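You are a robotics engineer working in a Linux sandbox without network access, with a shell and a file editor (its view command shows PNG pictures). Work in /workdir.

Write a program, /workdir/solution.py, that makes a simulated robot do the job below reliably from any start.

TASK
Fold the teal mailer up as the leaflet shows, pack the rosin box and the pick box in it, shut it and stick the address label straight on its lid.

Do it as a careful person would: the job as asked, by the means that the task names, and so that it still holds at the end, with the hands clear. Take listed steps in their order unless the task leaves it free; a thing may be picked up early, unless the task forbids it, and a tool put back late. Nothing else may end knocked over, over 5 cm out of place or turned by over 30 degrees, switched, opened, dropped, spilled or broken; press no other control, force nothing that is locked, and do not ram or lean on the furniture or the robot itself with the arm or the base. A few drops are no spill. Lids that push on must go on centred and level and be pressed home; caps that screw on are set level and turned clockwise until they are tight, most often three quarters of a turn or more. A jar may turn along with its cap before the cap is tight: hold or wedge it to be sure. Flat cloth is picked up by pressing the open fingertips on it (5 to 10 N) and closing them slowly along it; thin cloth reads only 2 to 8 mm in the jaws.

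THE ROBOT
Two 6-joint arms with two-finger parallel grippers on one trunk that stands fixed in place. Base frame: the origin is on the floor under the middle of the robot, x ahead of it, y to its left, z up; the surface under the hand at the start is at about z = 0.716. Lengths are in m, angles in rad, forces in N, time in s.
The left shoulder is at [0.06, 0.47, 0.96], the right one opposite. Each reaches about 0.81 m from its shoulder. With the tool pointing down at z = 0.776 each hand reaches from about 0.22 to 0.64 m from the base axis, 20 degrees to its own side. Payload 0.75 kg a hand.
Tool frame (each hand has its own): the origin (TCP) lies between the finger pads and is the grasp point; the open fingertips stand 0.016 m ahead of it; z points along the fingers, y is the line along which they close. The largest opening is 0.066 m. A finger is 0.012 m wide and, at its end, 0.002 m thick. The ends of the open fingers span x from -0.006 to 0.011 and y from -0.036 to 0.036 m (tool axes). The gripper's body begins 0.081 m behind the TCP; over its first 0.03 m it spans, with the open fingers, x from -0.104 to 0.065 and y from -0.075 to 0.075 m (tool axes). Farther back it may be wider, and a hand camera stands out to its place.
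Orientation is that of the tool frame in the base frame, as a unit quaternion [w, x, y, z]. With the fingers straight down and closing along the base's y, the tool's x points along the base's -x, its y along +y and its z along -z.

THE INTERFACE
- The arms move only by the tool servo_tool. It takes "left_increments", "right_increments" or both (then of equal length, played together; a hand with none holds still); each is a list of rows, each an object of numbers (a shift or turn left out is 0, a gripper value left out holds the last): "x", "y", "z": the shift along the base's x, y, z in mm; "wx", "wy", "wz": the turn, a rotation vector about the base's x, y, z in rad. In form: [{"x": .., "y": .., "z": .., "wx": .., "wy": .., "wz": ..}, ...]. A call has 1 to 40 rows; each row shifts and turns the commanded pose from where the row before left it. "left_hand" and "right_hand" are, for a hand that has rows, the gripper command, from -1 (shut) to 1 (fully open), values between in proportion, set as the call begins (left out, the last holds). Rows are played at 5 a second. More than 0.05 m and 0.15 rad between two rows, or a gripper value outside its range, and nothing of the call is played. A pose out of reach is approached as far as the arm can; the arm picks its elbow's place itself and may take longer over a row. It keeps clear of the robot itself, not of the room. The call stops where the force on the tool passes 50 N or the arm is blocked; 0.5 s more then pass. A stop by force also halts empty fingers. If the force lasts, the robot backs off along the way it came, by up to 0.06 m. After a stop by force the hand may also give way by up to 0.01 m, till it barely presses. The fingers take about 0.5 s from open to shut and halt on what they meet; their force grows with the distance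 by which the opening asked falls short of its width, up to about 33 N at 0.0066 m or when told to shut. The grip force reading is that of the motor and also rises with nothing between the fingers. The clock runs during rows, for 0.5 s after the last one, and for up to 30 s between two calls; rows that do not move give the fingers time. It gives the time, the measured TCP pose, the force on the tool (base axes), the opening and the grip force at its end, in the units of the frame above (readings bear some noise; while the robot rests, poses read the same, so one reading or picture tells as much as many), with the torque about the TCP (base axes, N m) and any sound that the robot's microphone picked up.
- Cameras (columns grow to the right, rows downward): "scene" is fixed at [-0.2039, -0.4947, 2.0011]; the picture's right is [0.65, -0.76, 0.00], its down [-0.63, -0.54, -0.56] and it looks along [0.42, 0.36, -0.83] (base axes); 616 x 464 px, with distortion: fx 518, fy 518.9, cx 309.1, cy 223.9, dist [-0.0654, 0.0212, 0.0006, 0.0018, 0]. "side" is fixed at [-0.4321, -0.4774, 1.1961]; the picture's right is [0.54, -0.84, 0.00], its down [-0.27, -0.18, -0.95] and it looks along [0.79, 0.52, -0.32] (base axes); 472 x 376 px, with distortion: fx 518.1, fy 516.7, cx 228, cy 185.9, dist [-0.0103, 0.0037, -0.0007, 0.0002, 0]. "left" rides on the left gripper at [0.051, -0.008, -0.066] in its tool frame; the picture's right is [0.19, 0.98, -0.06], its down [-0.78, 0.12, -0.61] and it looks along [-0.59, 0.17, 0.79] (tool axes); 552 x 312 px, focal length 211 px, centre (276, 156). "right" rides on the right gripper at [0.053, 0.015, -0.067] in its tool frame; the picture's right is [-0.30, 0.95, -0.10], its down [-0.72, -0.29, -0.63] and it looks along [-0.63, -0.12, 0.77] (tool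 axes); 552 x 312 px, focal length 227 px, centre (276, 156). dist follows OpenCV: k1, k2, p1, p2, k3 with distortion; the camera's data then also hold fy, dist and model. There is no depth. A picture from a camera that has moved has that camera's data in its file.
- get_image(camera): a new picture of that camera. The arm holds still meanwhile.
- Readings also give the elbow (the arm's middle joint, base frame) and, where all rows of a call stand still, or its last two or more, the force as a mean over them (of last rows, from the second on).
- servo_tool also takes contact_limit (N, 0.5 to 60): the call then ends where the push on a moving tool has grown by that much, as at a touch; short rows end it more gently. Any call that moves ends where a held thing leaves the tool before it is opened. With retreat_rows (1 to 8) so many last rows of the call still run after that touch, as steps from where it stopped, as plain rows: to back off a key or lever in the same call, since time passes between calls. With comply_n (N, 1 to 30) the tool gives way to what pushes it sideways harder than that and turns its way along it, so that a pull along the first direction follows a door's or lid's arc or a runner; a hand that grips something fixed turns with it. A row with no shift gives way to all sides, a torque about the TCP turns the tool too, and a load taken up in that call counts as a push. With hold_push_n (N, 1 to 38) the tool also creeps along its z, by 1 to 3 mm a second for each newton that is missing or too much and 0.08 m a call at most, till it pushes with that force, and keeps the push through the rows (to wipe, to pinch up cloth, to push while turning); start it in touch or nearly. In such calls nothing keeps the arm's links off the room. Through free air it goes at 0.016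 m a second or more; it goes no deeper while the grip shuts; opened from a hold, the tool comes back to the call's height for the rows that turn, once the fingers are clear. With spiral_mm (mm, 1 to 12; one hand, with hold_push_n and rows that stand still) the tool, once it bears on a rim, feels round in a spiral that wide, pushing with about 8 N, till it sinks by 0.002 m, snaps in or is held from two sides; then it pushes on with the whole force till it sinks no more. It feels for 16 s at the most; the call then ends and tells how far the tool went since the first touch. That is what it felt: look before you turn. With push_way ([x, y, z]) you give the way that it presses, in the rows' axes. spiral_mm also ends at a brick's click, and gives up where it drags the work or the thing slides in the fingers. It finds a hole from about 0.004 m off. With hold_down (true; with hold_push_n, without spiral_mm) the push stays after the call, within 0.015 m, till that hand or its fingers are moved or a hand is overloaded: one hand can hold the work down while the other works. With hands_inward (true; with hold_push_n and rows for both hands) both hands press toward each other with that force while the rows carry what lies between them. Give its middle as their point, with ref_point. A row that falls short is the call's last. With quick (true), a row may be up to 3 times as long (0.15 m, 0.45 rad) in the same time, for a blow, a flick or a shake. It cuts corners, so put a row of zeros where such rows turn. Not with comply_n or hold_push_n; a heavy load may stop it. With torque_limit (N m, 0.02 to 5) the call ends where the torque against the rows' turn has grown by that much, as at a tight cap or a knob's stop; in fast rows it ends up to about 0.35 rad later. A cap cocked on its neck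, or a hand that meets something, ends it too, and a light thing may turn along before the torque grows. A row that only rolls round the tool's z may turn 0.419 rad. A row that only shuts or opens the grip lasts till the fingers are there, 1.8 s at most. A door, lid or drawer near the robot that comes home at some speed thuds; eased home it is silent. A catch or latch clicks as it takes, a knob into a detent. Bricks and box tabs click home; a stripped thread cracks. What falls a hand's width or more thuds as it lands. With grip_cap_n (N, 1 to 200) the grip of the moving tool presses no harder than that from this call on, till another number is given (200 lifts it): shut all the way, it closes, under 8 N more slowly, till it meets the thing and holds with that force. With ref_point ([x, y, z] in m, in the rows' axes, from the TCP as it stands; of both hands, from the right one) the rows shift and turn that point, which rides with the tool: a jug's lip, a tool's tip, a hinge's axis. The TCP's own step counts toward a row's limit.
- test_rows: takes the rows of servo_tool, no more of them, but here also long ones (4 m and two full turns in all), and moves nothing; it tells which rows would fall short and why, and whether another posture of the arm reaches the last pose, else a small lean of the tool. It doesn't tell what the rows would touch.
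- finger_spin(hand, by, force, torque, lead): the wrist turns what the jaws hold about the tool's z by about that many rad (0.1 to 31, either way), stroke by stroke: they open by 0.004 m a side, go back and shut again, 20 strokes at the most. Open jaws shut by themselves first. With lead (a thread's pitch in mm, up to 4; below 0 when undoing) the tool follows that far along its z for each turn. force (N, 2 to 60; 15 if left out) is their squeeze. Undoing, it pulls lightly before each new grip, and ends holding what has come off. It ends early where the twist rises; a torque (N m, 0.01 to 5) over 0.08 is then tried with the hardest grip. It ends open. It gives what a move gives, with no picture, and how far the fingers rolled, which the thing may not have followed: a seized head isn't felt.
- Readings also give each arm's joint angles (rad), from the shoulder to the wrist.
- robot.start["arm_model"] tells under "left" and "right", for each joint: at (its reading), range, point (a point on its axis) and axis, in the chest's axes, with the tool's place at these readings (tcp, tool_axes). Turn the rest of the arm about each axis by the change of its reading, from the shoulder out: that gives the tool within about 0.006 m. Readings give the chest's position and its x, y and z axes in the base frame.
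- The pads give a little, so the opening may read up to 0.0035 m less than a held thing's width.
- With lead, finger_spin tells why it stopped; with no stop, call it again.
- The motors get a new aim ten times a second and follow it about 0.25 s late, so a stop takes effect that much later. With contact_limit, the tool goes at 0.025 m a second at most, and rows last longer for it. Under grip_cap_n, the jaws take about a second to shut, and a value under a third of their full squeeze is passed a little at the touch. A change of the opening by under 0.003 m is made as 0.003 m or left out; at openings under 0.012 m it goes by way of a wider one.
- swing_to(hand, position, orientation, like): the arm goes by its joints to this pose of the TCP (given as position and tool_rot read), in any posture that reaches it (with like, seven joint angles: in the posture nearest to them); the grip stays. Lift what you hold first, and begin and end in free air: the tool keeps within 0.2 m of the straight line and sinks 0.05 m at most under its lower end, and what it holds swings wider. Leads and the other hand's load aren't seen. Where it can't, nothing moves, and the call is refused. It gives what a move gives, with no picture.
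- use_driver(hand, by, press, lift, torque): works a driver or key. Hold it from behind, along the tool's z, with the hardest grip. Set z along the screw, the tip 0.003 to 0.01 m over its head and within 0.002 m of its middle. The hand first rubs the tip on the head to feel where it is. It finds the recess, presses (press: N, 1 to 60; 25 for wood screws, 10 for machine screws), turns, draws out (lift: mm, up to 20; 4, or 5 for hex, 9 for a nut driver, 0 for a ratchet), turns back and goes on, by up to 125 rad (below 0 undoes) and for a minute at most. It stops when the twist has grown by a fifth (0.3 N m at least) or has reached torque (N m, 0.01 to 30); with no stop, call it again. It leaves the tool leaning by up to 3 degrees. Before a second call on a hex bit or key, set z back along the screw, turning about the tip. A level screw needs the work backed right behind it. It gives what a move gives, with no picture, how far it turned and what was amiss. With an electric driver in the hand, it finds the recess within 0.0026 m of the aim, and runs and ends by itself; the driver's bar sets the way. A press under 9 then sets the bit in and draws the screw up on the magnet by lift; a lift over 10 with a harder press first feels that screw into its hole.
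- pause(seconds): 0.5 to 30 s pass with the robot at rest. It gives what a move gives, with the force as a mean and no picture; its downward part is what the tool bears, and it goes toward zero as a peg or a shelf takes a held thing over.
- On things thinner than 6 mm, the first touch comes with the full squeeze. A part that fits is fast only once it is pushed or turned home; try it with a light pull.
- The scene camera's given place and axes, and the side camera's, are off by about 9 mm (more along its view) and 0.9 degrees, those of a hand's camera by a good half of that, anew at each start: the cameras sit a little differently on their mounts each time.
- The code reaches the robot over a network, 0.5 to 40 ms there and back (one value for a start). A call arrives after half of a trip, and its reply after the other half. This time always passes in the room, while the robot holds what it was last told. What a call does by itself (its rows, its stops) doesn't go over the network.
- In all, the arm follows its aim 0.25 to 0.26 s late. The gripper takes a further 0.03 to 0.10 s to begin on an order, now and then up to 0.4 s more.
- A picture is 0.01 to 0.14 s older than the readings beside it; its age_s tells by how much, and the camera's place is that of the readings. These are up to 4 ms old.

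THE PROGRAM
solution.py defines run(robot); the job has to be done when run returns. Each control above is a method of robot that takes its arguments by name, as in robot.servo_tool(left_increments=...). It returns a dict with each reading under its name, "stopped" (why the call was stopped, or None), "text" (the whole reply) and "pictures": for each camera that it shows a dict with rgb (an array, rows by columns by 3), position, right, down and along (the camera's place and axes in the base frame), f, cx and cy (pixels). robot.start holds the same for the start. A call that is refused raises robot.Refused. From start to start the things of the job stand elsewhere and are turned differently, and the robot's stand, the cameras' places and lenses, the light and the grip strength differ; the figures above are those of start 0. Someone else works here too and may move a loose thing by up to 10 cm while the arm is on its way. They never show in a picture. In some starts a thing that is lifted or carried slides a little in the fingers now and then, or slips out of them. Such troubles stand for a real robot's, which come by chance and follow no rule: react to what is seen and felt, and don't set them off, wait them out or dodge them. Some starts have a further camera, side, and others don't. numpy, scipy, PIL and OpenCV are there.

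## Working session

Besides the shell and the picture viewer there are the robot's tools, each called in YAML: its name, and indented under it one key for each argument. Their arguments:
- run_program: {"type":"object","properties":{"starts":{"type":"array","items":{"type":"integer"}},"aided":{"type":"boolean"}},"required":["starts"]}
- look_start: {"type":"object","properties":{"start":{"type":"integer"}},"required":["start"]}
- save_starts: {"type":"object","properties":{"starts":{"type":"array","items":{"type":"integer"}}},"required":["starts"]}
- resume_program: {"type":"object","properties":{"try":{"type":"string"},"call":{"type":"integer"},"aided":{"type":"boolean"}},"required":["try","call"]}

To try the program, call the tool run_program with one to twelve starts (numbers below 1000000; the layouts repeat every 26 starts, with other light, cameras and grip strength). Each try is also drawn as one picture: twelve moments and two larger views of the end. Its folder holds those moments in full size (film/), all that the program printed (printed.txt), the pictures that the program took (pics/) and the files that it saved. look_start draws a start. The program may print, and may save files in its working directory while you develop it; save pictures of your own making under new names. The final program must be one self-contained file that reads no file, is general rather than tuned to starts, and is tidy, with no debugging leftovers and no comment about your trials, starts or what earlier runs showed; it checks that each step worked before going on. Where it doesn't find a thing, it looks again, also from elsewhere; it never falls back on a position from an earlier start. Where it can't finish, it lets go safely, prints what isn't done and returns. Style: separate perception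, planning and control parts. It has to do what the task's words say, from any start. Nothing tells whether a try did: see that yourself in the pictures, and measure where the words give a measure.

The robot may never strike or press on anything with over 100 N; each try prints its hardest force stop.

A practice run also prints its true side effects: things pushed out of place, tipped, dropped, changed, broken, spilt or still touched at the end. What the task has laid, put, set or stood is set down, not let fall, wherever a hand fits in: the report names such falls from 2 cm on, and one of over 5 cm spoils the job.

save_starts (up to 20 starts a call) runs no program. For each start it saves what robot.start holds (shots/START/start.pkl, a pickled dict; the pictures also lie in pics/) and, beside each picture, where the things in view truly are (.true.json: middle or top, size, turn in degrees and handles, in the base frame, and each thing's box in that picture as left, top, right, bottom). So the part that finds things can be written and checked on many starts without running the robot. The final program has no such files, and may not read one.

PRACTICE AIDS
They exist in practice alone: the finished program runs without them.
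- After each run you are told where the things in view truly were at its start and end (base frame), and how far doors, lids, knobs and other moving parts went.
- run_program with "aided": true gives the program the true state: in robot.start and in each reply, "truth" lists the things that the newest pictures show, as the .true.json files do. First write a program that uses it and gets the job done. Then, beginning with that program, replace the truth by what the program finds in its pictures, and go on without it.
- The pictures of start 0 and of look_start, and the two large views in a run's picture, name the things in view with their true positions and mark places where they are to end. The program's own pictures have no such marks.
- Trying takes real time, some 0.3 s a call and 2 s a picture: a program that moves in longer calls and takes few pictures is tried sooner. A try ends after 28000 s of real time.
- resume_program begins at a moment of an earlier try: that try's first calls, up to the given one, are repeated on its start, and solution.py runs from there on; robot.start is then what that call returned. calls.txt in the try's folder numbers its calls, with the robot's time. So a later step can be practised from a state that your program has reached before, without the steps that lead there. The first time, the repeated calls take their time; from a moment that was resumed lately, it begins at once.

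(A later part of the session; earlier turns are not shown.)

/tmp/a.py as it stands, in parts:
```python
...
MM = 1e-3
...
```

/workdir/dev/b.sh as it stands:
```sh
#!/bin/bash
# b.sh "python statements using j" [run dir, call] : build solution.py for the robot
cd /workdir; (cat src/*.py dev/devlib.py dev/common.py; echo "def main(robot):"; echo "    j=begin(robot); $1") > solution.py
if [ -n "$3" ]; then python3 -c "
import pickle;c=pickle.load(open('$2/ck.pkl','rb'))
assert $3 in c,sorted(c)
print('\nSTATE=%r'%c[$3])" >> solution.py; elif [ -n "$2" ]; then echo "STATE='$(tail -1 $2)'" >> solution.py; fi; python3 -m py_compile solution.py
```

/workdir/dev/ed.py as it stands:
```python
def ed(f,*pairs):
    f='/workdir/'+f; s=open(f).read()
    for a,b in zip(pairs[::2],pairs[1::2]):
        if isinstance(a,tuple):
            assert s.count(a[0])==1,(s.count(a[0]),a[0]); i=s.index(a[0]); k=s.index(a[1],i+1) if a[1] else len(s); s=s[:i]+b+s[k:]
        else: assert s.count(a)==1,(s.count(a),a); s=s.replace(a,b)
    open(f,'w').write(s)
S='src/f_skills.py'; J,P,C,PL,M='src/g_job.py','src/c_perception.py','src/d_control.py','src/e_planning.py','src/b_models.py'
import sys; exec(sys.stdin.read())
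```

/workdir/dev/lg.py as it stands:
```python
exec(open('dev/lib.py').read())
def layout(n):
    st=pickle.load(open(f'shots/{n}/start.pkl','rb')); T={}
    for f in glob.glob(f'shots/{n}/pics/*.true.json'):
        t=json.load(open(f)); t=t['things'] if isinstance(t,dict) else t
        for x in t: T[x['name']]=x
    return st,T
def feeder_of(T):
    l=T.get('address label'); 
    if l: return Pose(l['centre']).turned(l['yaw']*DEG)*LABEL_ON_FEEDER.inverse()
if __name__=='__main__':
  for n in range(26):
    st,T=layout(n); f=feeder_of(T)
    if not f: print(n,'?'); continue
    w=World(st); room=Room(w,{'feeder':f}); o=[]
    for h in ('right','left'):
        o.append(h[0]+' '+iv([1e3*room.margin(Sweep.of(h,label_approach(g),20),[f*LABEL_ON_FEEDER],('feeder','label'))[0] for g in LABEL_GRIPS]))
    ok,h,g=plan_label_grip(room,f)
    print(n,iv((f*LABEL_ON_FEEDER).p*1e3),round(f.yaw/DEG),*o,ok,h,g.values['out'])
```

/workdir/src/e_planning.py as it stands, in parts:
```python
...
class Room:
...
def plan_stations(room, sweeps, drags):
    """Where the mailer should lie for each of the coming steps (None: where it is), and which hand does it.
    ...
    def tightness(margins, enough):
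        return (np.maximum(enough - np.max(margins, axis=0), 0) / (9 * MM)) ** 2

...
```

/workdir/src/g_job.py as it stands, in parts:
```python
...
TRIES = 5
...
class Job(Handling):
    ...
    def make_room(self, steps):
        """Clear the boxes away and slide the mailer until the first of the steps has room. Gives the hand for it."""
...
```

View /workdir/v/a.png

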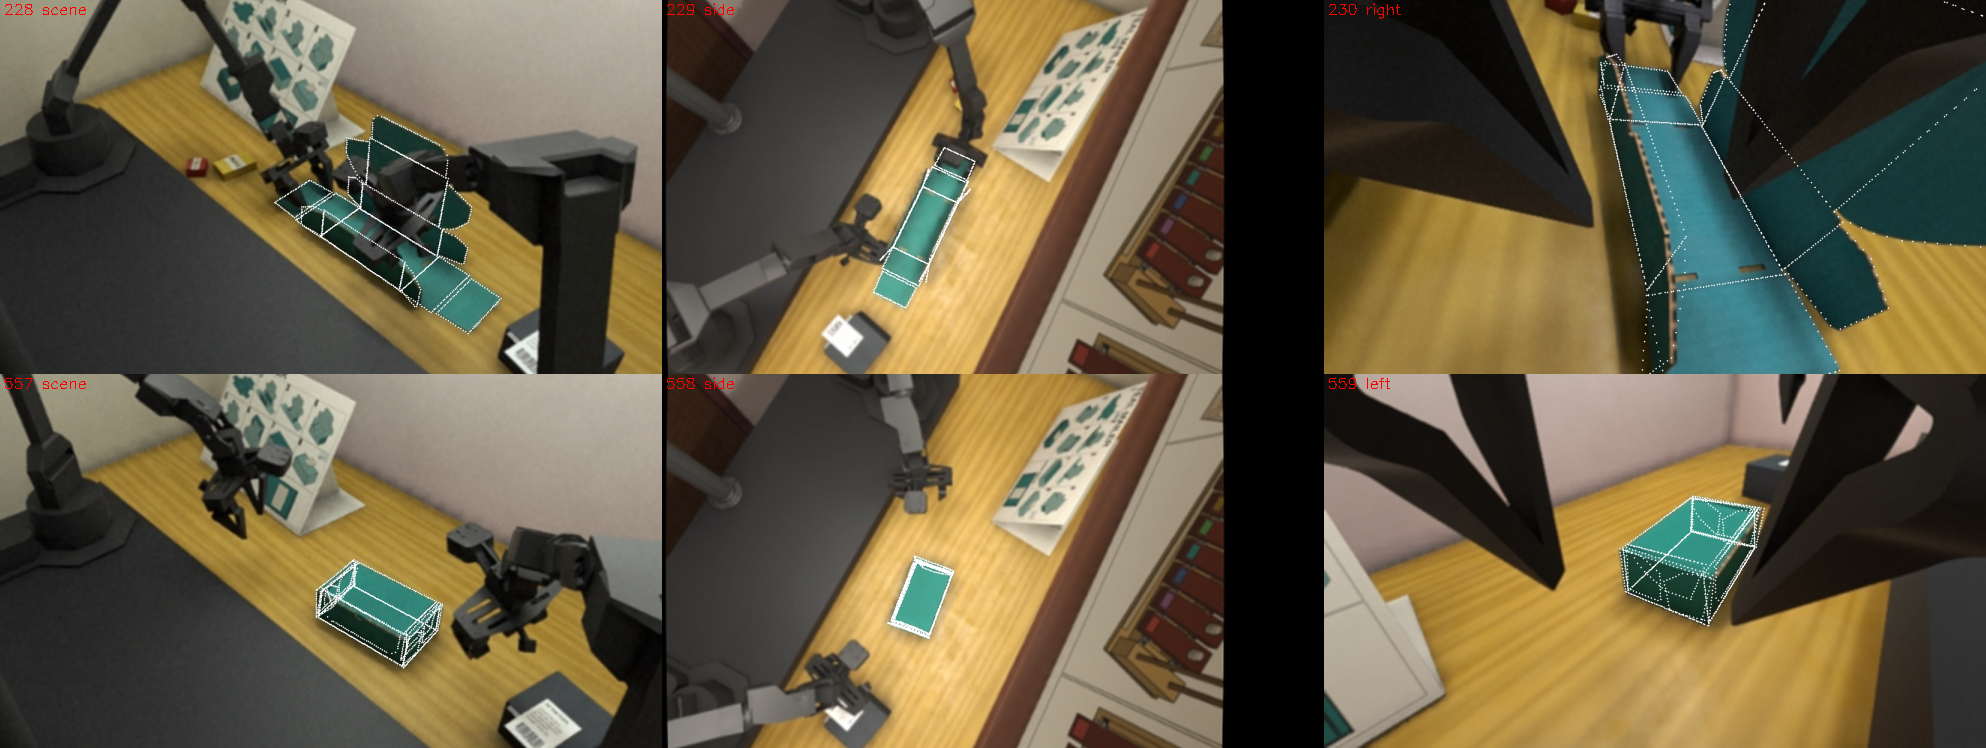

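```bash
cd /workdir && python3 dev/ed.py <<'E'
ed(PL,'def plan_stations(room, sweeps, drags):','def plan_stations(room, sweeps, drags, failures=0):',
'''Tight places are weighed against more sliding.
''','''Tight places are weighed against more sliding;
    the first step wants more room after each of its failures.
''',
'''        total = sliding + (sliding > 0) * (cramped + cramped[:, None]) + cost + awkward + tightness(margins, 16 * MM)
''','''        wanted = WORK_ROOM * (1 + failures / 2 * (options is sweeps[0]))
        total = sliding + (sliding > 0) * (cramped + cramped[:, None]) + cost + awkward + tightness(margins, wanted)
''','DRAG_ROOM = 22 * MM\n','WORK_ROOM = 16 * MM\nDRAG_ROOM = 22 * MM\n')
ed(J,'def make_room(self, steps):','def make_room(self, steps, failures):','plan_stations(self.room, sweeps, drags)','plan_stations(self.room, sweeps, drags, failures)',
'for tries_left in reversed(range(TRIES)):','for failures in range(TRIES):','self.make_room(steps)','self.make_room(steps, failures)','if not tries_left:','if failures == TRIES - 1:')
E
dev/b.sh "j.work()"; python3 dev/plans.py 2
```

```text
2  [355,-60/-82 d39,75] L R R [385,20/-82 d40,52] R L-1ro [385,0/-90 d52,65] R L R R L R R L L R R L L 0.5+6.5s
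```

run_program:
  starts: [153,114,78,79,80,81,86,93,95,96]
  aided: true

```text
start 153: the program ran to its end; ended at 1249 s after 592 calls; force stops 0; side effects: none; picture: runs/105_start153/film.png
truly, at the start (base frame, m): teal mailer middle [0.343, 0.006, 0.727], turned -114.0 degrees; rosin box middle [0.415, 0.316, 0.736], turned -117.0 degrees; teal mailer inside top [0.346, 0.005, 0.728], turned -114.0 degrees; pick box middle [0.513, 0.281, 0.735], turned 27.0 degrees; address label middle [0.234, -0.259, 0.801], turned -119.0 degrees; teal mailer right outer wall middle [0.292, -0.108, 0.727], turned to -0.0 degrees (shut 90.0, open 0.0); teal mailer right back ear middle [0.373, -0.132, 0.727], turned to 0.0 degrees (shut 90.0, open 0.0); teal mailer right wall top middle [0.278, -0.14, 0.727], turned to 0.0 degrees (shut 90.0, open 0.0); teal mailer back wall middle [0.421, -0.028, 0.727], turned to -0.0 degrees (shut 90.0, open 0.0); teal mailer right inner wall middle [0.264, -0.171, 0.727], turned to 0.0 degrees (shut 90.0, open 0.0); teal mailer right front ear middle [0.22, -0.064, 0.727], turned to -0.0 degrees (shut 90.0, open 0.0); teal mailer right lid wing middle [0.455, -0.158, 0.727], turned to 0.0 degrees (shut 90.0, open 0.0); label feeder middle [0.27, -0.279, 0.763], turned -119.0 degrees; teal mailer front wall middle [0.265, 0.041, 0.727], turned to 0.0 degrees (shut 90.0, open 0.0); teal mailer lid middle [0.498, -0.062, 0.727], turned to -0.0 degrees (shut 90.0, open 0.0); teal mailer left inner wall middle [0.421, 0.184, 0.727], turned to 0.0 degrees (shut 90.0, open 0.0)
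truly, at the end (base frame, m): address label middle [0.397, 0.003, 0.789], turned -91.0 degrees; label feeder middle [0.269, -0.28, 0.763], turned -119.0 degrees; teal mailer right wall top middle [0.397, -0.068, 0.79], turned to 93.3 degrees (shut 90.0, open 0.0); teal mailer left wall top middle [0.399, 0.112, 0.79], turned to 93.0 degrees (shut 90.0, open 0.0); teal mailer right outer wall middle [0.397, -0.072, 0.759], turned to 89.6 degrees (shut 90.0, open 0.0); teal mailer left outer wall middle [0.399, 0.115, 0.759], turned to 89.6 degrees (shut 90.0, open 0.0); teal mailer right inner wall middle [0.397, -0.065, 0.759], turned to 86.0 degrees (shut 90.0, open 0.0); teal mailer left inner wall middle [0.399, 0.108, 0.759], turned to 86.3 degrees (shut 90.0, open 0.0); teal mailer right lid wing middle [0.398, -0.059, 0.765], turned to 92.0 degrees (shut 90.0, open 0.0); teal mailer left lid wing middle [0.4, 0.103, 0.765], turned to 92.8 degrees (shut 90.0, open 0.0); teal mailer lid middle [0.398, 0.022, 0.788], turned to 91.5 degrees (shut 90.0, open 0.0); teal mailer front wall middle [0.344, 0.022, 0.758], turned to 89.4 degrees (shut 90.0, open 0.0); mailer leaflet middle [0.747, 0.341, 0.858], turned -98.0 degrees
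truly, parts that move: teal mailer right outer wall turns from 90 (shut) to 0 (open) degrees: -0 at the start, -0.1 to 90.5 on the way, 89.6 at the end; teal mailer right back ear turns from 90 (shut) to 0 (open) degrees: 0 at the start, -31.1 to 166 on the way, 89.6 at the end; teal mailer right wall top turns from 90 (shut) to 0 (open) degrees: 0 at the start, -0.4 to 96 on the way, 93.3 at the end; teal mailer back wall turns from 90 (shut) to 0 (open) degrees: -0 at the start, -0 to 149.2 on the way, 91 at the end; teal mailer right inner wall turns from 90 (shut) to 0 (open) degrees: 0 at the start, -0.1 to 112.9 on the way, 86 at the end; teal mailer right front ear turns from 90 (shut) to 0 (open) degrees: -0 at the start, -58.4 to 164.6 on the way, 89.5 at the end; teal mailer right lid wing turns from 90 (shut) to 0 (open) degrees: 0 at the start, -14.6 to 165.2 on the way, 92 at the end; teal mailer front wall turns from 90 (shut) to 0 (open) degrees: 0 at the start, 0 to 156.5 on the way, 89.4 at the end

start 114: the program ran to its end; ended at 1288 s after 630 calls; force stops 0; side effects: none; picture: runs/105_start114/film.png
truly, at the start (base frame, m): teal mailer middle [0.298, 0.086, 0.724], turned -125.0 degrees; rosin box middle [0.242, 0.283, 0.734], turned -93.0 degrees; teal mailer inside top [0.301, 0.084, 0.726], turned -125.0 degrees; pick box middle [0.332, 0.329, 0.734], turned -100.0 degrees; address label middle [0.336, -0.336, 0.798], turned -102.0 degrees; teal mailer back wall middle [0.368, 0.036, 0.724], turned to -0.0 degrees (shut 90.0, open 0.0); teal mailer right back ear middle [0.3, -0.055, 0.724], turned to 0.0 degrees (shut 90.0, open 0.0); teal mailer lid middle [0.436, -0.012, 0.724], turned to -0.0 degrees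 (shut 90.0, open 0.0); teal mailer right lid wing middle [0.375, -0.098, 0.724], turned to 0.0 degrees (shut 90.0, open 0.0); teal mailer right outer wall middle [0.225, -0.016, 0.724], turned to -0.0 degrees (shut 90.0, open 0.0); teal mailer right wall top middle [0.205, -0.044, 0.724], turned to 0.0 degrees (shut 90.0, open 0.0); teal mailer tuck flap middle [0.501, -0.059, 0.724], turned to -0.0 degrees (shut 90.0, open 0.0); teal mailer left back ear middle [0.432, 0.13, 0.724], turned to 0.0 degrees (shut 90.0, open 0.0); teal mailer left lid wing middle [0.497, 0.073, 0.724], turned to 0.0 degrees (shut 90.0, open 0.0); teal mailer right inner wall middle [0.185, -0.072, 0.724], turned to 0.0 degrees (shut 90.0, open 0.0); teal mailer front wall middle [0.229, 0.136, 0.724], turned to 0.0 degrees (shut 90.0, open 0.0)
truly, at the end (base frame, m): address label middle [0.397, -0.001, 0.787], turned -87.0 degrees; teal mailer left wall top middle [0.397, 0.105, 0.787], turned to 93.1 degrees (shut 90.0, open 0.0); teal mailer right wall top middle [0.398, -0.076, 0.787], turned to 93.4 degrees (shut 90.0, open 0.0); label feeder middle [0.376, -0.344, 0.76], turned -102.0 degrees; teal mailer left outer wall middle [0.397, 0.108, 0.756], turned to 89.6 degrees (shut 90.0, open 0.0); teal mailer right outer wall middle [0.398, -0.079, 0.756], turned to 89.6 degrees (shut 90.0, open 0.0); teal mailer left inner wall middle [0.397, 0.101, 0.756], turned to 86.2 degrees (shut 90.0, open 0.0); teal mailer right inner wall middle [0.398, -0.072, 0.756], turned to 86.0 degrees (shut 90.0, open 0.0); teal mailer right lid wing middle [0.4, -0.067, 0.762], turned to 91.5 degrees (shut 90.0, open 0.0); teal mailer left lid wing middle [0.399, 0.096, 0.762], turned to 92.6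 degrees (shut 90.0, open 0.0); teal mailer lid middle [0.398, 0.015, 0.785], turned to 91.5 degrees (shut 90.0, open 0.0); teal mailer front wall middle [0.343, 0.014, 0.756], turned to 89.4 degrees (shut 90.0, open 0.0); mailer leaflet middle [0.58, 0.497, 0.856], turned -89.0 degrees
truly, parts that move: teal mailer back wall turns from 90 (shut) to 0 (open) degrees: -0 at the start, -0 to 149.4 on the way, 91 at the end; teal mailer right back ear turns from 90 (shut) to 0 (open) degrees: 0 at the start, -31.4 to 166.5 on the way, 89.6 at the end; teal mailer lid turns from 90 (shut) to 0 (open) degrees: -0 at the start, -3.8 to 91.5 on the way, 91.5 at the end; teal mailer right lid wing turns from 90 (shut) to 0 (open) degrees: 0 at the start, -2.7 to 165.6 on the way, 91.5 at the end; teal mailer right outer wall turns from 90 (shut) to 0 (open) degrees: -0 at the start, -0.1 to 90.5 on the way, 89.6 at the end; teal mailer right wall top turns from 90 (shut) to 0 (open) degrees: 0 at the start, -0.6 to 95 on the way, 93.4 at the end; teal mailer tuck flap turns from 90 (shut) to 0 (open) degrees: -0 at the start, -0 to 120.5 on the way, 88.1 at the end; teal mailer left back ear turns from 90 (shut) to 0 (open) degrees: 0 at the start, -33.6 to 167.1 on the way, 89.7 at the end
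Trying again to fold the left ears in: a move was cut short.

start 78: the program ran to its end; ended at 1110 s after 555 calls; force stops 0; side effects: none; picture: runs/105_start78/film.png
truly, at the start (base frame, m): teal mailer middle [0.327, -0.073, 0.718], turned -140.0 degrees; rosin box middle [0.395, 0.195, 0.727], turned -141.0 degrees; teal mailer inside top [0.33, -0.076, 0.719], turned -140.0 degrees; pick box middle [0.488, 0.203, 0.726], turned -116.0 degrees; address label middle [0.288, -0.418, 0.791], turned -102.0 degrees; teal mailer left front ear middle [0.361, 0.064, 0.718], turned to -0.0 degrees (shut 90.0, open 0.0); teal mailer right lid wing middle [0.354, -0.271, 0.718], turned to 0.0 degrees (shut 90.0, open 0.0); teal mailer lid middle [0.435, -0.204, 0.718], turned to -0.0 degrees (shut 90.0, open 0.0); teal mailer left outer wall middle [0.424, 0.007, 0.718], turned to -0.0 degrees (shut 90.0, open 0.0); teal mailer front wall middle [0.273, -0.007, 0.718], turned to 0.0 degrees (shut 90.0, open 0.0); label feeder middle [0.328, -0.427, 0.754], turned -102.0 degrees; teal mailer left wall top middle [0.45, 0.029, 0.718], turned to 0.0 degrees (shut 90.0, open 0.0); teal mailer right back ear middle [0.293, -0.21, 0.718], turned to 0.0 degrees (shut 90.0, open 0.0); teal mailer tuck flap middle [0.486, -0.265, 0.718], turned to -0.0 degrees (shut 90.0, open 0.0); teal mailer left inner wall middle [0.477, 0.051, 0.718], turned to 0.0 degrees (shut 90.0, open 0.0); teal mailer back wall middle [0.382, -0.139, 0.718], turned to -0.0 degrees (shut 90.0, open 0.0)
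truly, at the end (base frame, m): teal mailer middle [0.396, 0.013, 0.718], turned -94.0 degrees; rosin box middle [0.347, 0.365, 0.727], turned -141.0 degrees; teal mailer inside top [0.4, 0.013, 0.719], turned -94.0 degrees; pick box middle [0.406, 0.0, 0.729], turned 89.0 degrees; address label middle [0.288, -0.418, 0.791], turned -102.0 degrees; teal mailer lid middle [0.45, 0.01, 0.833], turned to 0.2 degrees (shut 90.0, open 0.0); teal mailer front wall middle [0.341, 0.017, 0.749], turned to 89.3 degrees (shut 90.0, open 0.0); teal mailer right wall top middle [0.389, -0.077, 0.781], turned to 79.6 degrees (shut 90.0, open 0.0); teal mailer right inner wall middle [0.389, -0.073, 0.751], turned to 99.7 degrees (shut 90.0, open 0.0); teal mailer back wall middle [0.45, 0.01, 0.749], turned to 89.5 degrees (shut 90.0, open 0.0); teal mailer right outer wall middle [0.389, -0.08, 0.75], turned to 89.6 degrees (shut 90.0, open 0.0); teal mailer right back ear middle [0.42, -0.079, 0.748], turned to 89.5 degrees (shut 90.0, open 0.0); teal mailer right lid wing middle [0.442, -0.095, 0.833], turned to 1.2 degrees (shut 90.0, open 0.0); teal mailer left wall top middle [0.402, 0.103, 0.781], turned to 93.2 degrees (shut 90.0, open 0.0); teal mailer tuck flap middle [0.45, 0.01, 0.913], turned to 0.0 degrees (shut 90.0, open 0.0); teal mailer left inner wall middle [0.402, 0.1, 0.749], turned to 86.1 degrees (shut 90.0, open 0.0)
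truly, parts that move: teal mailer left front ear turns from 90 (shut) to 0 (open) degrees: -0 at the start, -56.5 to 167.2 on the way, 89.5 at the end; teal mailer right lid wing turns from 90 (shut) to 0 (open) degrees: 0 at the start, -0.2 to 1.5 on the way, 1.2 at the end; teal mailer lid turns from 90 (shut) to 0 (open) degrees: -0 at the start, -1.8 to 1.5 on the way, 0.2 at the end; teal mailer left outer wall turns from 90 (shut) to 0 (open) degrees: -0 at the start, -0.6 to 90.5 on the way, 89.6 at the end; teal mailer front wall turns from 90 (shut) to 0 (open) degrees: 0 at the start, 0 to 155.9 on the way, 89.3 at the end; teal mailer left wall top turns from 90 (shut) to 0 (open) degrees: 0 at the start, -0.3 to 96.4 on the way, 93.2 at the end; teal mailer right back ear turns from 90 (shut) to 0 (open) degrees: 0 at the start, -31.6 to 166.5 on the way, 89.5 at the end; teal mailer tuck flap turns from 90 (shut) to 0 (open) degrees: -0 at the start, -0 to -0 on the way, 0 at the end
Trying again to pack the pick box: the pick box is not where it was.
Trying again to pack the pick box: the pick box is not where it was.
Trying again to pack the pick box: the pick box is not where it was.
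Trying again to pack the pick box: the pick box is not where it was.

start 79: the program ran to its end; ended at 1364 s after 662 calls; force stops 0; side effects: none; picture: runs/105_start79/film.png
truly, at the start (base frame, m): teal mailer middle [0.352, -0.049, 0.725], turned -79.0 degrees; rosin box middle [0.333, 0.241, 0.735], turned -75.0 degrees; teal mailer inside top [0.356, -0.048, 0.726], turned -79.0 degrees; pick box middle [0.44, 0.221, 0.733], turned -79.0 degrees; address label middle [0.325, -0.386, 0.798], turned -107.0 degrees; teal mailer left back ear middle [0.412, 0.079, 0.725], turned to 0.0 degrees (shut 90.0, open 0.0); teal mailer left wall top middle [0.321, 0.108, 0.725], turned to 0.0 degrees (shut 90.0, open 0.0); teal mailer left inner wall middle [0.314, 0.141, 0.725], turned to 0.0 degrees (shut 90.0, open 0.0); teal mailer left outer wall middle [0.328, 0.074, 0.725], turned to -0.0 degrees (shut 90.0, open 0.0); teal mailer left lid wing middle [0.498, 0.087, 0.725], turned to 0.0 degrees (shut 90.0, open 0.0); teal mailer back wall middle [0.436, -0.033, 0.725], turned to -0.0 degrees (shut 90.0, open 0.0); teal mailer left front ear middle [0.247, 0.046, 0.725], turned to -0.0 degrees (shut 90.0, open 0.0); teal mailer lid middle [0.518, -0.016, 0.725], turned to -0.0 degrees (shut 90.0, open 0.0); teal mailer right outer wall middle [0.376, -0.172, 0.725], turned to -0.0 degrees (shut 90.0, open 0.0); teal mailer right front ear middle [0.291, -0.177, 0.725], turned to -0.0 degrees (shut 90.0, open 0.0); teal mailer front wall middle [0.268, -0.066, 0.725], turned to 0.0 degrees (shut 90.0, open 0.0)
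truly, at the end (base frame, m): address label middle [0.392, -0.01, 0.787], turned -85.0 degrees; teal mailer left wall top middle [0.384, 0.095, 0.788], turned to 93.1 degrees (shut 90.0, open 0.0); teal mailer right wall top middle [0.396, -0.085, 0.788], turned to 93.9 degrees (shut 90.0, open 0.0); teal mailer right outer wall middle [0.396, -0.089, 0.757], turned to 89.6 degrees (shut 90.0, open 0.0); teal mailer left outer wall middle [0.383, 0.098, 0.757], turned to 89.6 degrees (shut 90.0, open 0.0); teal mailer left inner wall middle [0.384, 0.091, 0.757], turned to 86.3 degrees (shut 90.0, open 0.0); teal mailer right inner wall middle [0.395, -0.081, 0.756], turned to 85.4 degrees (shut 90.0, open 0.0); teal mailer left lid wing middle [0.385, 0.085, 0.762], turned to 94.1 degrees (shut 90.0, open 0.0); teal mailer right lid wing middle [0.396, -0.075, 0.762], turned to 94.4 degrees (shut 90.0, open 0.0); label feeder middle [0.364, -0.396, 0.761], turned -108.0 degrees; teal mailer lid middle [0.39, 0.005, 0.786], turned to 91.5 degrees (shut 90.0, open 0.0); teal mailer front wall middle [0.335, 0.001, 0.756], turned to 89.4 degrees (shut 90.0, open 0.0); teal mailer back wall middle [0.443, 0.008, 0.757], turned to 91.0 degrees (shut 90.0, open 0.0)
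truly, parts that move: teal mailer left back ear turns from 90 (shut) to 0 (open) degrees: 0 at the start, -30.2 to 166 on the way, 89.5 at the end; teal mailer left wall top turns from 90 (shut) to 0 (open) degrees: 0 at the start, -2.6 to 98.2 on the way, 93.1 at the end; teal mailer left inner wall turns from 90 (shut) to 0 (open) degrees: 0 at the start, -0.1 to 118 on the way, 86.3 at the end; teal mailer left outer wall turns from 90 (shut) to 0 (open) degrees: -0 at the start, -0.1 to 91.3 on the way, 89.6 at the end; teal mailer left lid wing turns from 90 (shut) to 0 (open) degrees: 0 at the start, -14.3 to 164.6 on the way, 94.1 at the end; teal mailer back wall turns from 90 (shut) to 0 (open) degrees: -0 at the start, -0 to 149 on the way, 91 at the end; teal mailer left front ear turns from 90 (shut) to 0 (open) degrees: -0 at the start, -32 to 166.6 on the way, 89.6 at the end; teal mailer lid turns from 90 (shut) to 0 (open) degrees: -0 at the start, -4.8 to 91.5 on the way, 91.5 at the end
Trying again to raise the back wall: a move was cut short.

start 80: the program ran to its end; ended at 1591 s after 718 calls; force stops 0; side effects: none; picture: runs/105_start80/film.png
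truly, at the start (base frame, m): teal mailer middle [0.346, -0.091, 0.73], turned -128.0 degrees; rosin box middle [0.319, 0.278, 0.74], turned -120.0 degrees; teal mailer inside top [0.349, -0.094, 0.732], turned -128.0 degrees; pick box middle [0.414, 0.218, 0.738], turned -131.0 degrees; address label middle [0.234, -0.382, 0.804], turned -88.0 degrees; teal mailer back wall middle [0.413, -0.144, 0.73], turned to -0.0 degrees (shut 90.0, open 0.0); teal mailer right back ear middle [0.342, -0.233, 0.73], turned to 0.0 degrees (shut 90.0, open 0.0); teal mailer lid middle [0.48, -0.195, 0.73], turned to -0.0 degrees (shut 90.0, open 0.0); teal mailer right outer wall middle [0.269, -0.19, 0.73], turned to -0.0 degrees (shut 90.0, open 0.0); teal mailer right lid wing middle [0.415, -0.278, 0.73], turned to 0.0 degrees (shut 90.0, open 0.0); teal mailer right wall top middle [0.248, -0.217, 0.73], turned to 0.0 degrees (shut 90.0, open 0.0); teal mailer left back ear middle [0.482, -0.053, 0.73], turned to 0.0 degrees (shut 90.0, open 0.0); teal mailer right inner wall middle [0.227, -0.244, 0.73], turned to 0.0 degrees (shut 90.0, open 0.0); teal mailer front wall middle [0.279, -0.039, 0.73], turned to 0.0 degrees (shut 90.0, open 0.0); teal mailer right front ear middle [0.21, -0.129, 0.73], turned to -0.0 degrees (shut 90.0, open 0.0); teal mailer left lid wing middle [0.544, -0.112, 0.73], turned to 0.0 degrees (shut 90.0, open 0.0)
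truly, at the end (base frame, m): address label middle [0.392, 0.007, 0.793], turned -87.0 degrees; teal mailer left wall top middle [0.391, 0.116, 0.793], turned to 93.4 degrees (shut 90.0, open 0.0); teal mailer right wall top middle [0.393, -0.064, 0.793], turned to 93.3 degrees (shut 90.0, open 0.0); teal mailer left outer wall middle [0.391, 0.119, 0.762], turned to 89.6 degrees (shut 90.0, open 0.0); teal mailer right outer wall middle [0.393, -0.068, 0.762], turned to 89.6 degrees (shut 90.0, open 0.0); teal mailer left inner wall middle [0.391, 0.112, 0.762], turned to 85.9 degrees (shut 90.0, open 0.0); teal mailer left lid wing middle [0.393, 0.107, 0.768], turned to 92.0 degrees (shut 90.0, open 0.0); teal mailer right inner wall middle [0.393, -0.061, 0.762], turned to 86.0 degrees (shut 90.0, open 0.0); teal mailer right lid wing middle [0.394, -0.055, 0.768], turned to 92.4 degrees (shut 90.0, open 0.0); label feeder middle [0.303, -0.379, 0.766], turned -75.0 degrees; teal mailer lid middle [0.392, 0.026, 0.791], turned to 91.5 degrees (shut 90.0, open 0.0); teal mailer front wall middle [0.338, 0.025, 0.761], turned to 89.4 degrees (shut 90.0, open 0.0); mailer leaflet middle [0.654, 0.304, 0.861], turned -118.0 degrees
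truly, parts that move: teal mailer back wall turns from 90 (shut) to 0 (open) degrees: -0 at the start, -0 to 149.3 on the way, 91 at the end; teal mailer right back ear turns from 90 (shut) to 0 (open) degrees: 0 at the start, -31 to 166.1 on the way, 89.6 at the end; teal mailer lid turns from 90 (shut) to 0 (open) degrees: -0 at the start, -3.5 to 91.5 on the way, 91.5 at the end; teal mailer right outer wall turns from 90 (shut) to 0 (open) degrees: -0 at the start, -0.1 to 90.4 on the way, 89.6 at the end; teal mailer right lid wing turns from 90 (shut) to 0 (open) degrees: 0 at the start, -1.5 to 165.7 on the way, 92.4 at the end; teal mailer right wall top turns from 90 (shut) to 0 (open) degrees: 0 at the start, -0.1 to 98.2 on the way, 93.3 at the end; teal mailer left back ear turns from 90 (shut) to 0 (open) degrees: 0 at the start, -33.2 to 165.9 on the way, 89.8 at the end; teal mailer right inner wall turns from 90 (shut) to 0 (open) degrees: 0 at the start, 0 to 111.7 on the way, 86 at the end

start 81: the program ran to its end; ended at 1655 s after 784 calls; force stops 0; side effects: kit mailer right side is still touched; picture: runs/105_start81/film.png
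truly, at the start (base frame, m): teal mailer middle [0.329, -0.173, 0.724], turned -88.0 degrees; rosin box middle [0.344, 0.181, 0.733], turned -124.0 degrees; teal mailer inside top [0.333, -0.173, 0.726], turned -88.0 degrees; pick box middle [0.439, 0.17, 0.732], turned 140.0 degrees; address label middle [0.272, -0.466, 0.798], turned -111.0 degrees; teal mailer right back ear middle [0.417, -0.284, 0.724], turned to 0.0 degrees (shut 90.0, open 0.0); teal mailer right outer wall middle [0.334, -0.298, 0.724], turned to -0.0 degrees (shut 90.0, open 0.0); teal mailer right wall top middle [0.335, -0.333, 0.724], turned to 0.0 degrees (shut 90.0, open 0.0); teal mailer right inner wall middle [0.336, -0.367, 0.724], turned to 0.0 degrees (shut 90.0, open 0.0); teal mailer back wall middle [0.415, -0.17, 0.724], turned to -0.0 degrees (shut 90.0, open 0.0); teal mailer right front ear middle [0.249, -0.29, 0.724], turned to -0.0 degrees (shut 90.0, open 0.0); teal mailer right lid wing middle [0.502, -0.272, 0.724], turned to 0.0 degrees (shut 90.0, open 0.0); teal mailer left inner wall middle [0.322, 0.021, 0.724], turned to 0.0 degrees (shut 90.0, open 0.0); teal mailer left wall top middle [0.323, -0.014, 0.724], turned to 0.0 degrees (shut 90.0, open 0.0); label feeder middle [0.31, -0.48, 0.76], turned -111.0 degrees; teal mailer left outer wall middle [0.324, -0.049, 0.724], turned to -0.0 degrees (shut 90.0, open 0.0)
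truly, at the end (base frame, m): teal mailer middle [0.413, -0.027, 0.724], turned -88.0 degrees; rosin box middle [0.334, 0.363, 0.733], turned -124.0 degrees; teal mailer inside top [0.417, -0.027, 0.726], turned -88.0 degrees; pick box middle [0.432, 0.363, 0.732], turned 140.0 degrees; address label middle [0.272, -0.466, 0.798], turned -111.0 degrees; teal mailer right wall top middle [0.419, -0.186, 0.724], turned to 0.9 degrees (shut 90.0, open 0.0); teal mailer right outer wall middle [0.417, -0.152, 0.724], turned to -0.1 degrees (shut 90.0, open 0.0); teal mailer right inner wall middle [0.42, -0.221, 0.725], turned to 0.0 degrees (shut 90.0, open 0.0); teal mailer right back ear middle [0.447, -0.114, 0.754], turned to 93.6 degrees (shut 90.0, open 0.0); teal mailer right front ear middle [0.38, -0.117, 0.758], turned to 91.9 degrees (shut 90.0, open 0.0); teal mailer left lid wing middle [0.464, 0.08, 0.84], turned to 0.7 degrees (shut 90.0, open 0.0); teal mailer left front ear middle [0.372, 0.071, 0.758], turned to 68.8 degrees (shut 90.0, open 0.0); teal mailer right lid wing middle [0.471, -0.13, 0.84], turned to 0.6 degrees (shut 90.0, open 0.0); teal mailer left inner wall middle [0.407, 0.156, 0.749], turned to 48.2 degrees (shut 90.0, open 0.0); teal mailer left back ear middle [0.441, 0.063, 0.754], turned to 93.3 degrees (shut 90.0, open 0.0); teal mailer left outer wall middle [0.409, 0.098, 0.725], turned to 0.8 degrees (shut 90.0, open 0.0)
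truly, parts that move: teal mailer right back ear turns from 90 (shut) to 0 (open) degrees: 0 at the start, -31.6 to 165.7 on the way, 93.6 at the end; teal mailer right outer wall turns from 90 (shut) to 0 (open) degrees: -0 at the start, -0.1 to 4.7 on the way, -0.1 at the end; teal mailer right wall top turns from 90 (shut) to 0 (open) degrees: 0 at the start, 0 to 1.3 on the way, 0.9 at the end; teal mailer right inner wall turns from 90 (shut) to 0 (open) degrees: 0 at the start, -0.1 to 0 on the way, 0 at the end; teal mailer back wall turns from 90 (shut) to 0 (open) degrees: -0 at the start, -0 to 149.5 on the way, 89.7 at the end; teal mailer right front ear turns from 90 (shut) to 0 (open) degrees: -0 at the start, -27.7 to 164.2 on the way, 91.9 at the end; teal mailer right lid wing turns from 90 (shut) to 0 (open) degrees: 0 at the start, -0.2 to 1.5 on the way, 0.6 at the end; teal mailer left inner wall turns from 90 (shut) to 0 (open) degrees: 0 at the start, -0.1 to 48.3 on the way, 48.2 at the end
Trying again to roll the left side wall in: the tabs did not click into their slots.
Trying again to roll the left side wall in: the tabs did not click into their slots.
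Trying again to roll the left side wall in: the tabs did not click into their slots.
Trying again to roll the left side wall in: the tabs did not click into their slots.

start 86: the program ran to its end; ended at 1269 s after 614 calls; force stops 0; side effects: none; picture: runs/105_start86/film.png
truly, at the start (base frame, m): teal mailer middle [0.265, -0.049, 0.721], turned -104.0 degrees; rosin box middle [0.261, 0.267, 0.731], turned -84.0 degrees; teal mailer inside top [0.269, -0.05, 0.722], turned -104.0 degrees; pick box middle [0.373, 0.245, 0.729], turned -114.0 degrees; address label middle [0.306, -0.379, 0.795], turned -82.0 degrees; teal mailer left inner wall middle [0.314, 0.139, 0.721], turned to 0.0 degrees (shut 90.0, open 0.0); teal mailer left wall top middle [0.305, 0.106, 0.721], turned to 0.0 degrees (shut 90.0, open 0.0); teal mailer left back ear middle [0.375, 0.04, 0.721], turned to 0.0 degrees (shut 90.0, open 0.0); teal mailer left outer wall middle [0.296, 0.072, 0.721], turned to -0.0 degrees (shut 90.0, open 0.0); teal mailer left lid wing middle [0.456, 0.01, 0.721], turned to 0.0 degrees (shut 90.0, open 0.0); teal mailer left front ear middle [0.212, 0.082, 0.721], turned to -0.0 degrees (shut 90.0, open 0.0); teal mailer right back ear middle [0.318, -0.18, 0.721], turned to 0.0 degrees (shut 90.0, open 0.0); teal mailer back wall middle [0.348, -0.07, 0.721], turned to -0.0 degrees (shut 90.0, open 0.0); teal mailer right lid wing middle [0.403, -0.193, 0.721], turned to 0.0 degrees (shut 90.0, open 0.0); teal mailer right outer wall middle [0.234, -0.17, 0.721], turned to -0.0 degrees (shut 90.0, open 0.0); teal mailer lid middle [0.429, -0.091, 0.721], turned to -0.0 degrees (shut 90.0, open 0.0)
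truly, at the end (base frame, m): address label middle [0.402, -0.007, 0.783], turned -90.0 degrees; teal mailer left wall top middle [0.398, 0.102, 0.784], turned to 93.1 degrees (shut 90.0, open 0.0); teal mailer right wall top middle [0.404, -0.078, 0.784], turned to 93.2 degrees (shut 90.0, open 0.0); teal mailer left outer wall middle [0.398, 0.106, 0.753], turned to 89.6 degrees (shut 90.0, open 0.0); label feeder middle [0.346, -0.373, 0.757], turned -82.0 degrees; teal mailer right outer wall middle [0.404, -0.081, 0.753], turned to 89.6 degrees (shut 90.0, open 0.0); teal mailer left inner wall middle [0.398, 0.099, 0.753], turned to 86.2 degrees (shut 90.0, open 0.0); teal mailer left lid wing middle [0.4, 0.093, 0.759], turned to 92.5 degrees (shut 90.0, open 0.0); teal mailer right inner wall middle [0.404, -0.074, 0.753], turned to 86.2 degrees (shut 90.0, open 0.0); teal mailer right lid wing middle [0.405, -0.068, 0.759], turned to 92.9 degrees (shut 90.0, open 0.0); teal mailer lid middle [0.402, 0.012, 0.782], turned to 91.5 degrees (shut 90.0, open 0.0); teal mailer front wall middle [0.347, 0.01, 0.752], turned to 89.4 degrees (shut 90.0, open 0.0); mailer leaflet middle [0.575, 0.477, 0.852], turned -82.0 degrees
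truly, parts that move: teal mailer left inner wall turns from 90 (shut) to 0 (open) degrees: 0 at the start, 0 to 109.2 on the way, 86.2 at the end; teal mailer left wall top turns from 90 (shut) to 0 (open) degrees: 0 at the start, -0.4 to 95.1 on the way, 93.1 at the end; teal mailer left back ear turns from 90 (shut) to 0 (open) degrees: 0 at the start, -34.4 to 166.3 on the way, 89.5 at the end; teal mailer left outer wall turns from 90 (shut) to 0 (open) degrees: -0 at the start, -0.1 to 91.2 on the way, 89.6 at the end; teal mailer left lid wing turns from 90 (shut) to 0 (open) degrees: 0 at the start, -16.4 to 166.5 on the way, 92.5 at the end; teal mailer left front ear turns from 90 (shut) to 0 (open) degrees: -0 at the start, -27.8 to 166.1 on the way, 89.5 at the end; teal mailer right back ear turns from 90 (shut) to 0 (open) degrees: 0 at the start, -31.7 to 165.6 on the way, 89.5 at the end; teal mailer back wall turns from 90 (shut) to 0 (open) degrees: -0 at the start, -0 to 143.2 on the way, 91 at the end

start 93: the program ran to its end; ended at 1194 s after 572 calls; force stops 0; side effects: none; picture: runs/105_start93/film.png
truly, at the start (base frame, m): teal mailer middle [0.317, 0.053, 0.721], turned -80.0 degrees; rosin box middle [0.318, 0.337, 0.731], turned -92.0 degrees; teal mailer inside top [0.321, 0.054, 0.722], turned -80.0 degrees; pick box middle [0.402, 0.335, 0.73], turned -68.0 degrees; address label middle [0.465, -0.295, 0.794], turned -60.0 degrees; teal mailer right outer wall middle [0.339, -0.07, 0.721], turned to -0.0 degrees (shut 90.0, open 0.0); teal mailer right wall top middle [0.345, -0.104, 0.721], turned to 0.0 degrees (shut 90.0, open 0.0); teal mailer right inner wall middle [0.351, -0.138, 0.721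], turned to 0.0 degrees (shut 90.0, open 0.0); teal mailer right back ear middle [0.42, -0.044, 0.721], turned to 0.0 degrees (shut 90.0, open 0.0); teal mailer right front ear middle [0.255, -0.073, 0.721], turned to -0.0 degrees (shut 90.0, open 0.0); teal mailer left inner wall middle [0.283, 0.244, 0.721], turned to 0.0 degrees (shut 90.0, open 0.0); teal mailer left back ear middle [0.38, 0.18, 0.721], turned to 0.0 degrees (shut 90.0, open 0.0); teal mailer left lid wing middle [0.466, 0.187, 0.721], turned to 0.0 degrees (shut 90.0, open 0.0); teal mailer left wall top middle [0.289, 0.211, 0.721], turned to 0.0 degrees (shut 90.0, open 0.0); teal mailer back wall middle [0.402, 0.068, 0.721], turned to -0.0 degrees (shut 90.0, open 0.0); teal mailer right lid wing middle [0.503, -0.02, 0.721], turned to 0.0 degrees (shut 90.0, open 0.0)
truly, at the end (base frame, m): address label middle [0.395, 0.021, 0.784], turned -91.0 degrees; teal mailer left wall top middle [0.395, 0.133, 0.783], turned to 93.1 degrees (shut 90.0, open 0.0); teal mailer right wall top middle [0.394, -0.048, 0.783], turned to 93.4 degrees (shut 90.0, open 0.0); teal mailer left outer wall middle [0.395, 0.136, 0.752], turned to 89.6 degrees (shut 90.0, open 0.0); teal mailer right outer wall middle [0.393, -0.051, 0.752], turned to 89.6 degrees (shut 90.0, open 0.0); teal mailer left inner wall middle [0.395, 0.129, 0.752], turned to 86.2 degrees (shut 90.0, open 0.0); teal mailer left lid wing middle [0.397, 0.124, 0.758], turned to 91.7 degrees (shut 90.0, open 0.0); teal mailer right inner wall middle [0.394, -0.044, 0.752], turned to 86.0 degrees (shut 90.0, open 0.0); teal mailer right lid wing middle [0.395, -0.038, 0.758], turned to 92.5 degrees (shut 90.0, open 0.0); label feeder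 middle [0.5, -0.275, 0.757], turned -60.0 degrees; teal mailer lid middle [0.395, 0.043, 0.781], turned to 91.5 degrees (shut 90.0, open 0.0); teal mailer front wall middle [0.34, 0.043, 0.752], turned to 89.4 degrees (shut 90.0, open 0.0); mailer leaflet middle [0.568, 0.617, 0.852], turned -88.0 degrees
truly, parts that move: teal mailer right outer wall turns from 90 (shut) to 0 (open) degrees: -0 at the start, -0.1 to 90.5 on the way, 89.6 at the end; teal mailer right wall top turns from 90 (shut) to 0 (open) degrees: 0 at the start, 0 to 97.5 on the way, 93.4 at the end; teal mailer right inner wall turns from 90 (shut) to 0 (open) degrees: 0 at the start, -0.1 to 115.7 on the way, 86 at the end; teal mailer right back ear turns from 90 (shut) to 0 (open) degrees: 0 at the start, -34.5 to 165.4 on the way, 89.5 at the end; teal mailer right front ear turns from 90 (shut) to 0 (open) degrees: -0 at the start, -36.8 to 165.6 on the way, 89.5 at the end; teal mailer left inner wall turns from 90 (shut) to 0 (open) degrees: 0 at the start, 0 to 119.4 on the way, 86.2 at the end; teal mailer left back ear turns from 90 (shut) to 0 (open) degrees: 0 at the start, -32.1 to 165.8 on the way, 89.5 at the end; teal mailer left lid wing turns from 90 (shut) to 0 (open) degrees: 0 at the start, -17.1 to 164.7 on the way, 91.7 at the end

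start 95: the program ran to its end; ended at 1202 s after 589 calls; force stops 0; side effects: none; picture: runs/105_start95/film.png
truly, at the start (base frame, m): teal mailer middle [0.377, -0.029, 0.73], turned -56.0 degrees; rosin box middle [0.295, 0.254, 0.74], turned -51.0 degrees; teal mailer inside top [0.381, -0.027, 0.732], turned -56.0 degrees; pick box middle [0.448, 0.273, 0.738], turned -120.0 degrees; address label middle [0.337, -0.305, 0.804], turned -101.0 degrees; teal mailer front wall middle [0.307, -0.077, 0.73], turned to 0.0 degrees (shut 90.0, open 0.0); teal mailer right front ear middle [0.371, -0.17, 0.73], turned to -0.0 degrees (shut 90.0, open 0.0); teal mailer left back ear middle [0.384, 0.112, 0.73], turned to 0.0 degrees (shut 90.0, open 0.0); teal mailer right outer wall middle [0.447, -0.133, 0.73], turned to -0.0 degrees (shut 90.0, open 0.0); teal mailer left lid wing middle [0.459, 0.153, 0.73], turned to 0.0 degrees (shut 90.0, open 0.0); teal mailer left inner wall middle [0.269, 0.132, 0.73], turned to 0.0 degrees (shut 90.0, open 0.0); teal mailer left wall top middle [0.288, 0.104, 0.73], turned to 0.0 degrees (shut 90.0, open 0.0); teal mailer right wall top middle [0.466, -0.162, 0.73], turned to 0.0 degrees (shut 90.0, open 0.0); teal mailer left outer wall middle [0.307, 0.075, 0.73], turned to -0.0 degrees (shut 90.0, open 0.0); teal mailer left front ear middle [0.244, 0.018, 0.73], turned to -0.0 degrees (shut 90.0, open 0.0); teal mailer back wall middle [0.448, 0.019, 0.73], turned to -0.0 degrees (shut 90.0, open 0.0)
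truly, at the end (base frame, m): address label middle [0.395, 0.022, 0.793], turned -89.0 degrees; teal mailer left wall top middle [0.394, 0.129, 0.793], turned to 93.1 degrees (shut 90.0, open 0.0); teal mailer right wall top middle [0.394, -0.051, 0.793], turned to 94.5 degrees (shut 90.0, open 0.0); label feeder middle [0.376, -0.312, 0.766], turned -101.0 degrees; teal mailer left outer wall middle [0.394, 0.132, 0.762], turned to 89.6 degrees (shut 90.0, open 0.0); teal mailer right outer wall middle [0.394, -0.055, 0.762], turned to 89.6 degrees (shut 90.0, open 0.0); teal mailer left inner wall middle [0.394, 0.125, 0.762], turned to 86.3 degrees (shut 90.0, open 0.0); teal mailer right inner wall middle [0.394, -0.047, 0.762], turned to 84.8 degrees (shut 90.0, open 0.0); teal mailer left lid wing middle [0.395, 0.12, 0.768], turned to 92.4 degrees (shut 90.0, open 0.0); teal mailer right lid wing middle [0.396, -0.042, 0.768], turned to 92.4 degrees (shut 90.0, open 0.0); teal mailer lid middle [0.395, 0.039, 0.791], turned to 91.5 degrees (shut 90.0, open 0.0); teal mailer front wall middle [0.34, 0.039, 0.761], turned to 89.4 degrees (shut 90.0, open 0.0); teal mailer back wall middle [0.448, 0.039, 0.762], turned to 91.0 degrees (shut 90.0, open 0.0); mailer leaflet middle [0.589, 0.523, 0.861], turned -78.0 degrees
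truly, parts that move: teal mailer front wall turns from 90 (shut) to 0 (open) degrees: 0 at the start, 0 to 148.8 on the way, 89.4 at the end; teal mailer right front ear turns from 90 (shut) to 0 (open) degrees: -0 at the start, -29 to 164.3 on the way, 89.5 at the end; teal mailer left back ear turns from 90 (shut) to 0 (open) degrees: 0 at the start, -34.3 to 164.7 on the way, 89.5 at the end; teal mailer right outer wall turns from 90 (shut) to 0 (open) degrees: -0 at the start, -0.1 to 90.5 on the way, 89.6 at the end; teal mailer left lid wing turns from 90 (shut) to 0 (open) degrees: 0 at the start, -16.5 to 166.6 on the way, 92.4 at the end; teal mailer left inner wall turns from 90 (shut) to 0 (open) degrees: 0 at the start, -0.1 to 112 on the way, 86.3 at the end; teal mailer left wall top turns from 90 (shut) to 0 (open) degrees: 0 at the start, -0.4 to 95.1 on the way, 93.1 at the end; teal mailer right wall top turns from 90 (shut) to 0 (open) degrees: 0 at the start, -0.2 to 99.1 on the way, 94.5 at the end

start 96: the program ran to its end; ended at 1221 s after 590 calls; force stops 1, the hardest at 50 N; side effects: none; picture: runs/105_start96/film.png
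truly, at the start (base frame, m): teal mailer middle [0.282, 0.036, 0.713], turned -102.0 degrees; rosin box middle [0.249, 0.34, 0.723], turned -72.0 degrees; teal mailer inside top [0.286, 0.036, 0.714], turned -102.0 degrees; pick box middle [0.372, 0.293, 0.721], turned 106.0 degrees; address label middle [0.27, -0.323, 0.786], turned -83.0 degrees; teal mailer right outer wall middle [0.256, -0.086, 0.713], turned to -0.0 degrees (shut 90.0, open 0.0); teal mailer right back ear middle [0.34, -0.093, 0.713], turned to 0.0 degrees (shut 90.0, open 0.0); teal mailer right wall top middle [0.248, -0.12, 0.713], turned to 0.0 degrees (shut 90.0, open 0.0); teal mailer back wall middle [0.366, 0.018, 0.713], turned to -0.0 degrees (shut 90.0, open 0.0); teal mailer right inner wall middle [0.241, -0.153, 0.713], turned to 0.0 degrees (shut 90.0, open 0.0); teal mailer right front ear middle [0.176, -0.057, 0.713], turned to -0.0 degrees (shut 90.0, open 0.0); teal mailer front wall middle [0.199, 0.054, 0.713], turned to 0.0 degrees (shut 90.0, open 0.0); teal mailer right lid wing middle [0.426, -0.102, 0.713], turned to 0.0 degrees (shut 90.0, open 0.0); teal mailer lid middle [0.448, 0.0, 0.713], turned to -0.0 degrees (shut 90.0, open 0.0); teal mailer left back ear middle [0.389, 0.13, 0.713], turned to 0.0 degrees (shut 90.0, open 0.0); teal mailer left outer wall middle [0.309, 0.159, 0.713], turned to -0.0 degrees (shut 90.0, open 0.0)
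truly, at the end (base frame, m): teal mailer middle [0.412, 0.029, 0.713], turned -90.0 degrees; address label middle [0.412, 0.014, 0.775], turned -88.0 degrees; label feeder middle [0.324, -0.317, 0.749], turned -77.0 degrees; teal mailer right wall top middle [0.411, -0.062, 0.775], turned to 93.2 degrees (shut 90.0, open 0.0); teal mailer left wall top middle [0.412, 0.119, 0.775], turned to 93.2 degrees (shut 90.0, open 0.0); teal mailer right outer wall middle [0.411, -0.065, 0.744], turned to 89.6 degrees (shut 90.0, open 0.0); teal mailer left outer wall middle [0.412, 0.122, 0.744], turned to 89.6 degrees (shut 90.0, open 0.0); teal mailer right inner wall middle [0.411, -0.058, 0.744], turned to 86.2 degrees (shut 90.0, open 0.0); teal mailer right lid wing middle [0.412, -0.053, 0.75], turned to 92.2 degrees (shut 90.0, open 0.0); teal mailer left inner wall middle [0.412, 0.115, 0.744], turned to 86.2 degrees (shut 90.0, open 0.0); teal mailer left lid wing middle [0.413, 0.11, 0.75], turned to 92.3 degrees (shut 90.0, open 0.0); teal mailer lid middle [0.412, 0.029, 0.773], turned to 91.5 degrees (shut 90.0, open 0.0); teal mailer front wall middle [0.357, 0.029, 0.744], turned to 89.4 degrees (shut 90.0, open 0.0); teal mailer back wall middle [0.465, 0.028, 0.744], turned to 91.0 degrees (shut 90.0, open 0.0); mailer leaflet middle [0.611, 0.446, 0.844], turned -75.0 degrees
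truly, parts that move: teal mailer right outer wall turns from 90 (shut) to 0 (open) degrees: -0 at the start, -0.1 to 90.5 on the way, 89.6 at the end; teal mailer right back ear turns from 90 (shut) to 0 (open) degrees: 0 at the start, -32 to 166.6 on the way, 89.6 at the end; teal mailer right wall top turns from 90 (shut) to 0 (open) degrees: 0 at the start, -0.2 to 94.6 on the way, 93.2 at the end; teal mailer back wall turns from 90 (shut) to 0 (open) degrees: -0 at the start, -0 to 149.6 on the way, 91 at the end; teal mailer right inner wall turns from 90 (shut) to 0 (open) degrees: 0 at the start, -0.1 to 119.6 on the way, 86.2 at the end; teal mailer right front ear turns from 90 (shut) to 0 (open) degrees: -0 at the start, -43.7 to 167.6 on the way, 89.6 at the end; teal mailer front wall turns from 90 (shut) to 0 (open) degrees: 0 at the start, 0 to 152.3 on the way, 89.4 at the end; teal mailer right lid wing turns from 90 (shut) to 0 (open) degrees: 0 at the start, 0 to 166.4 on the way, 92.2 at the end
```

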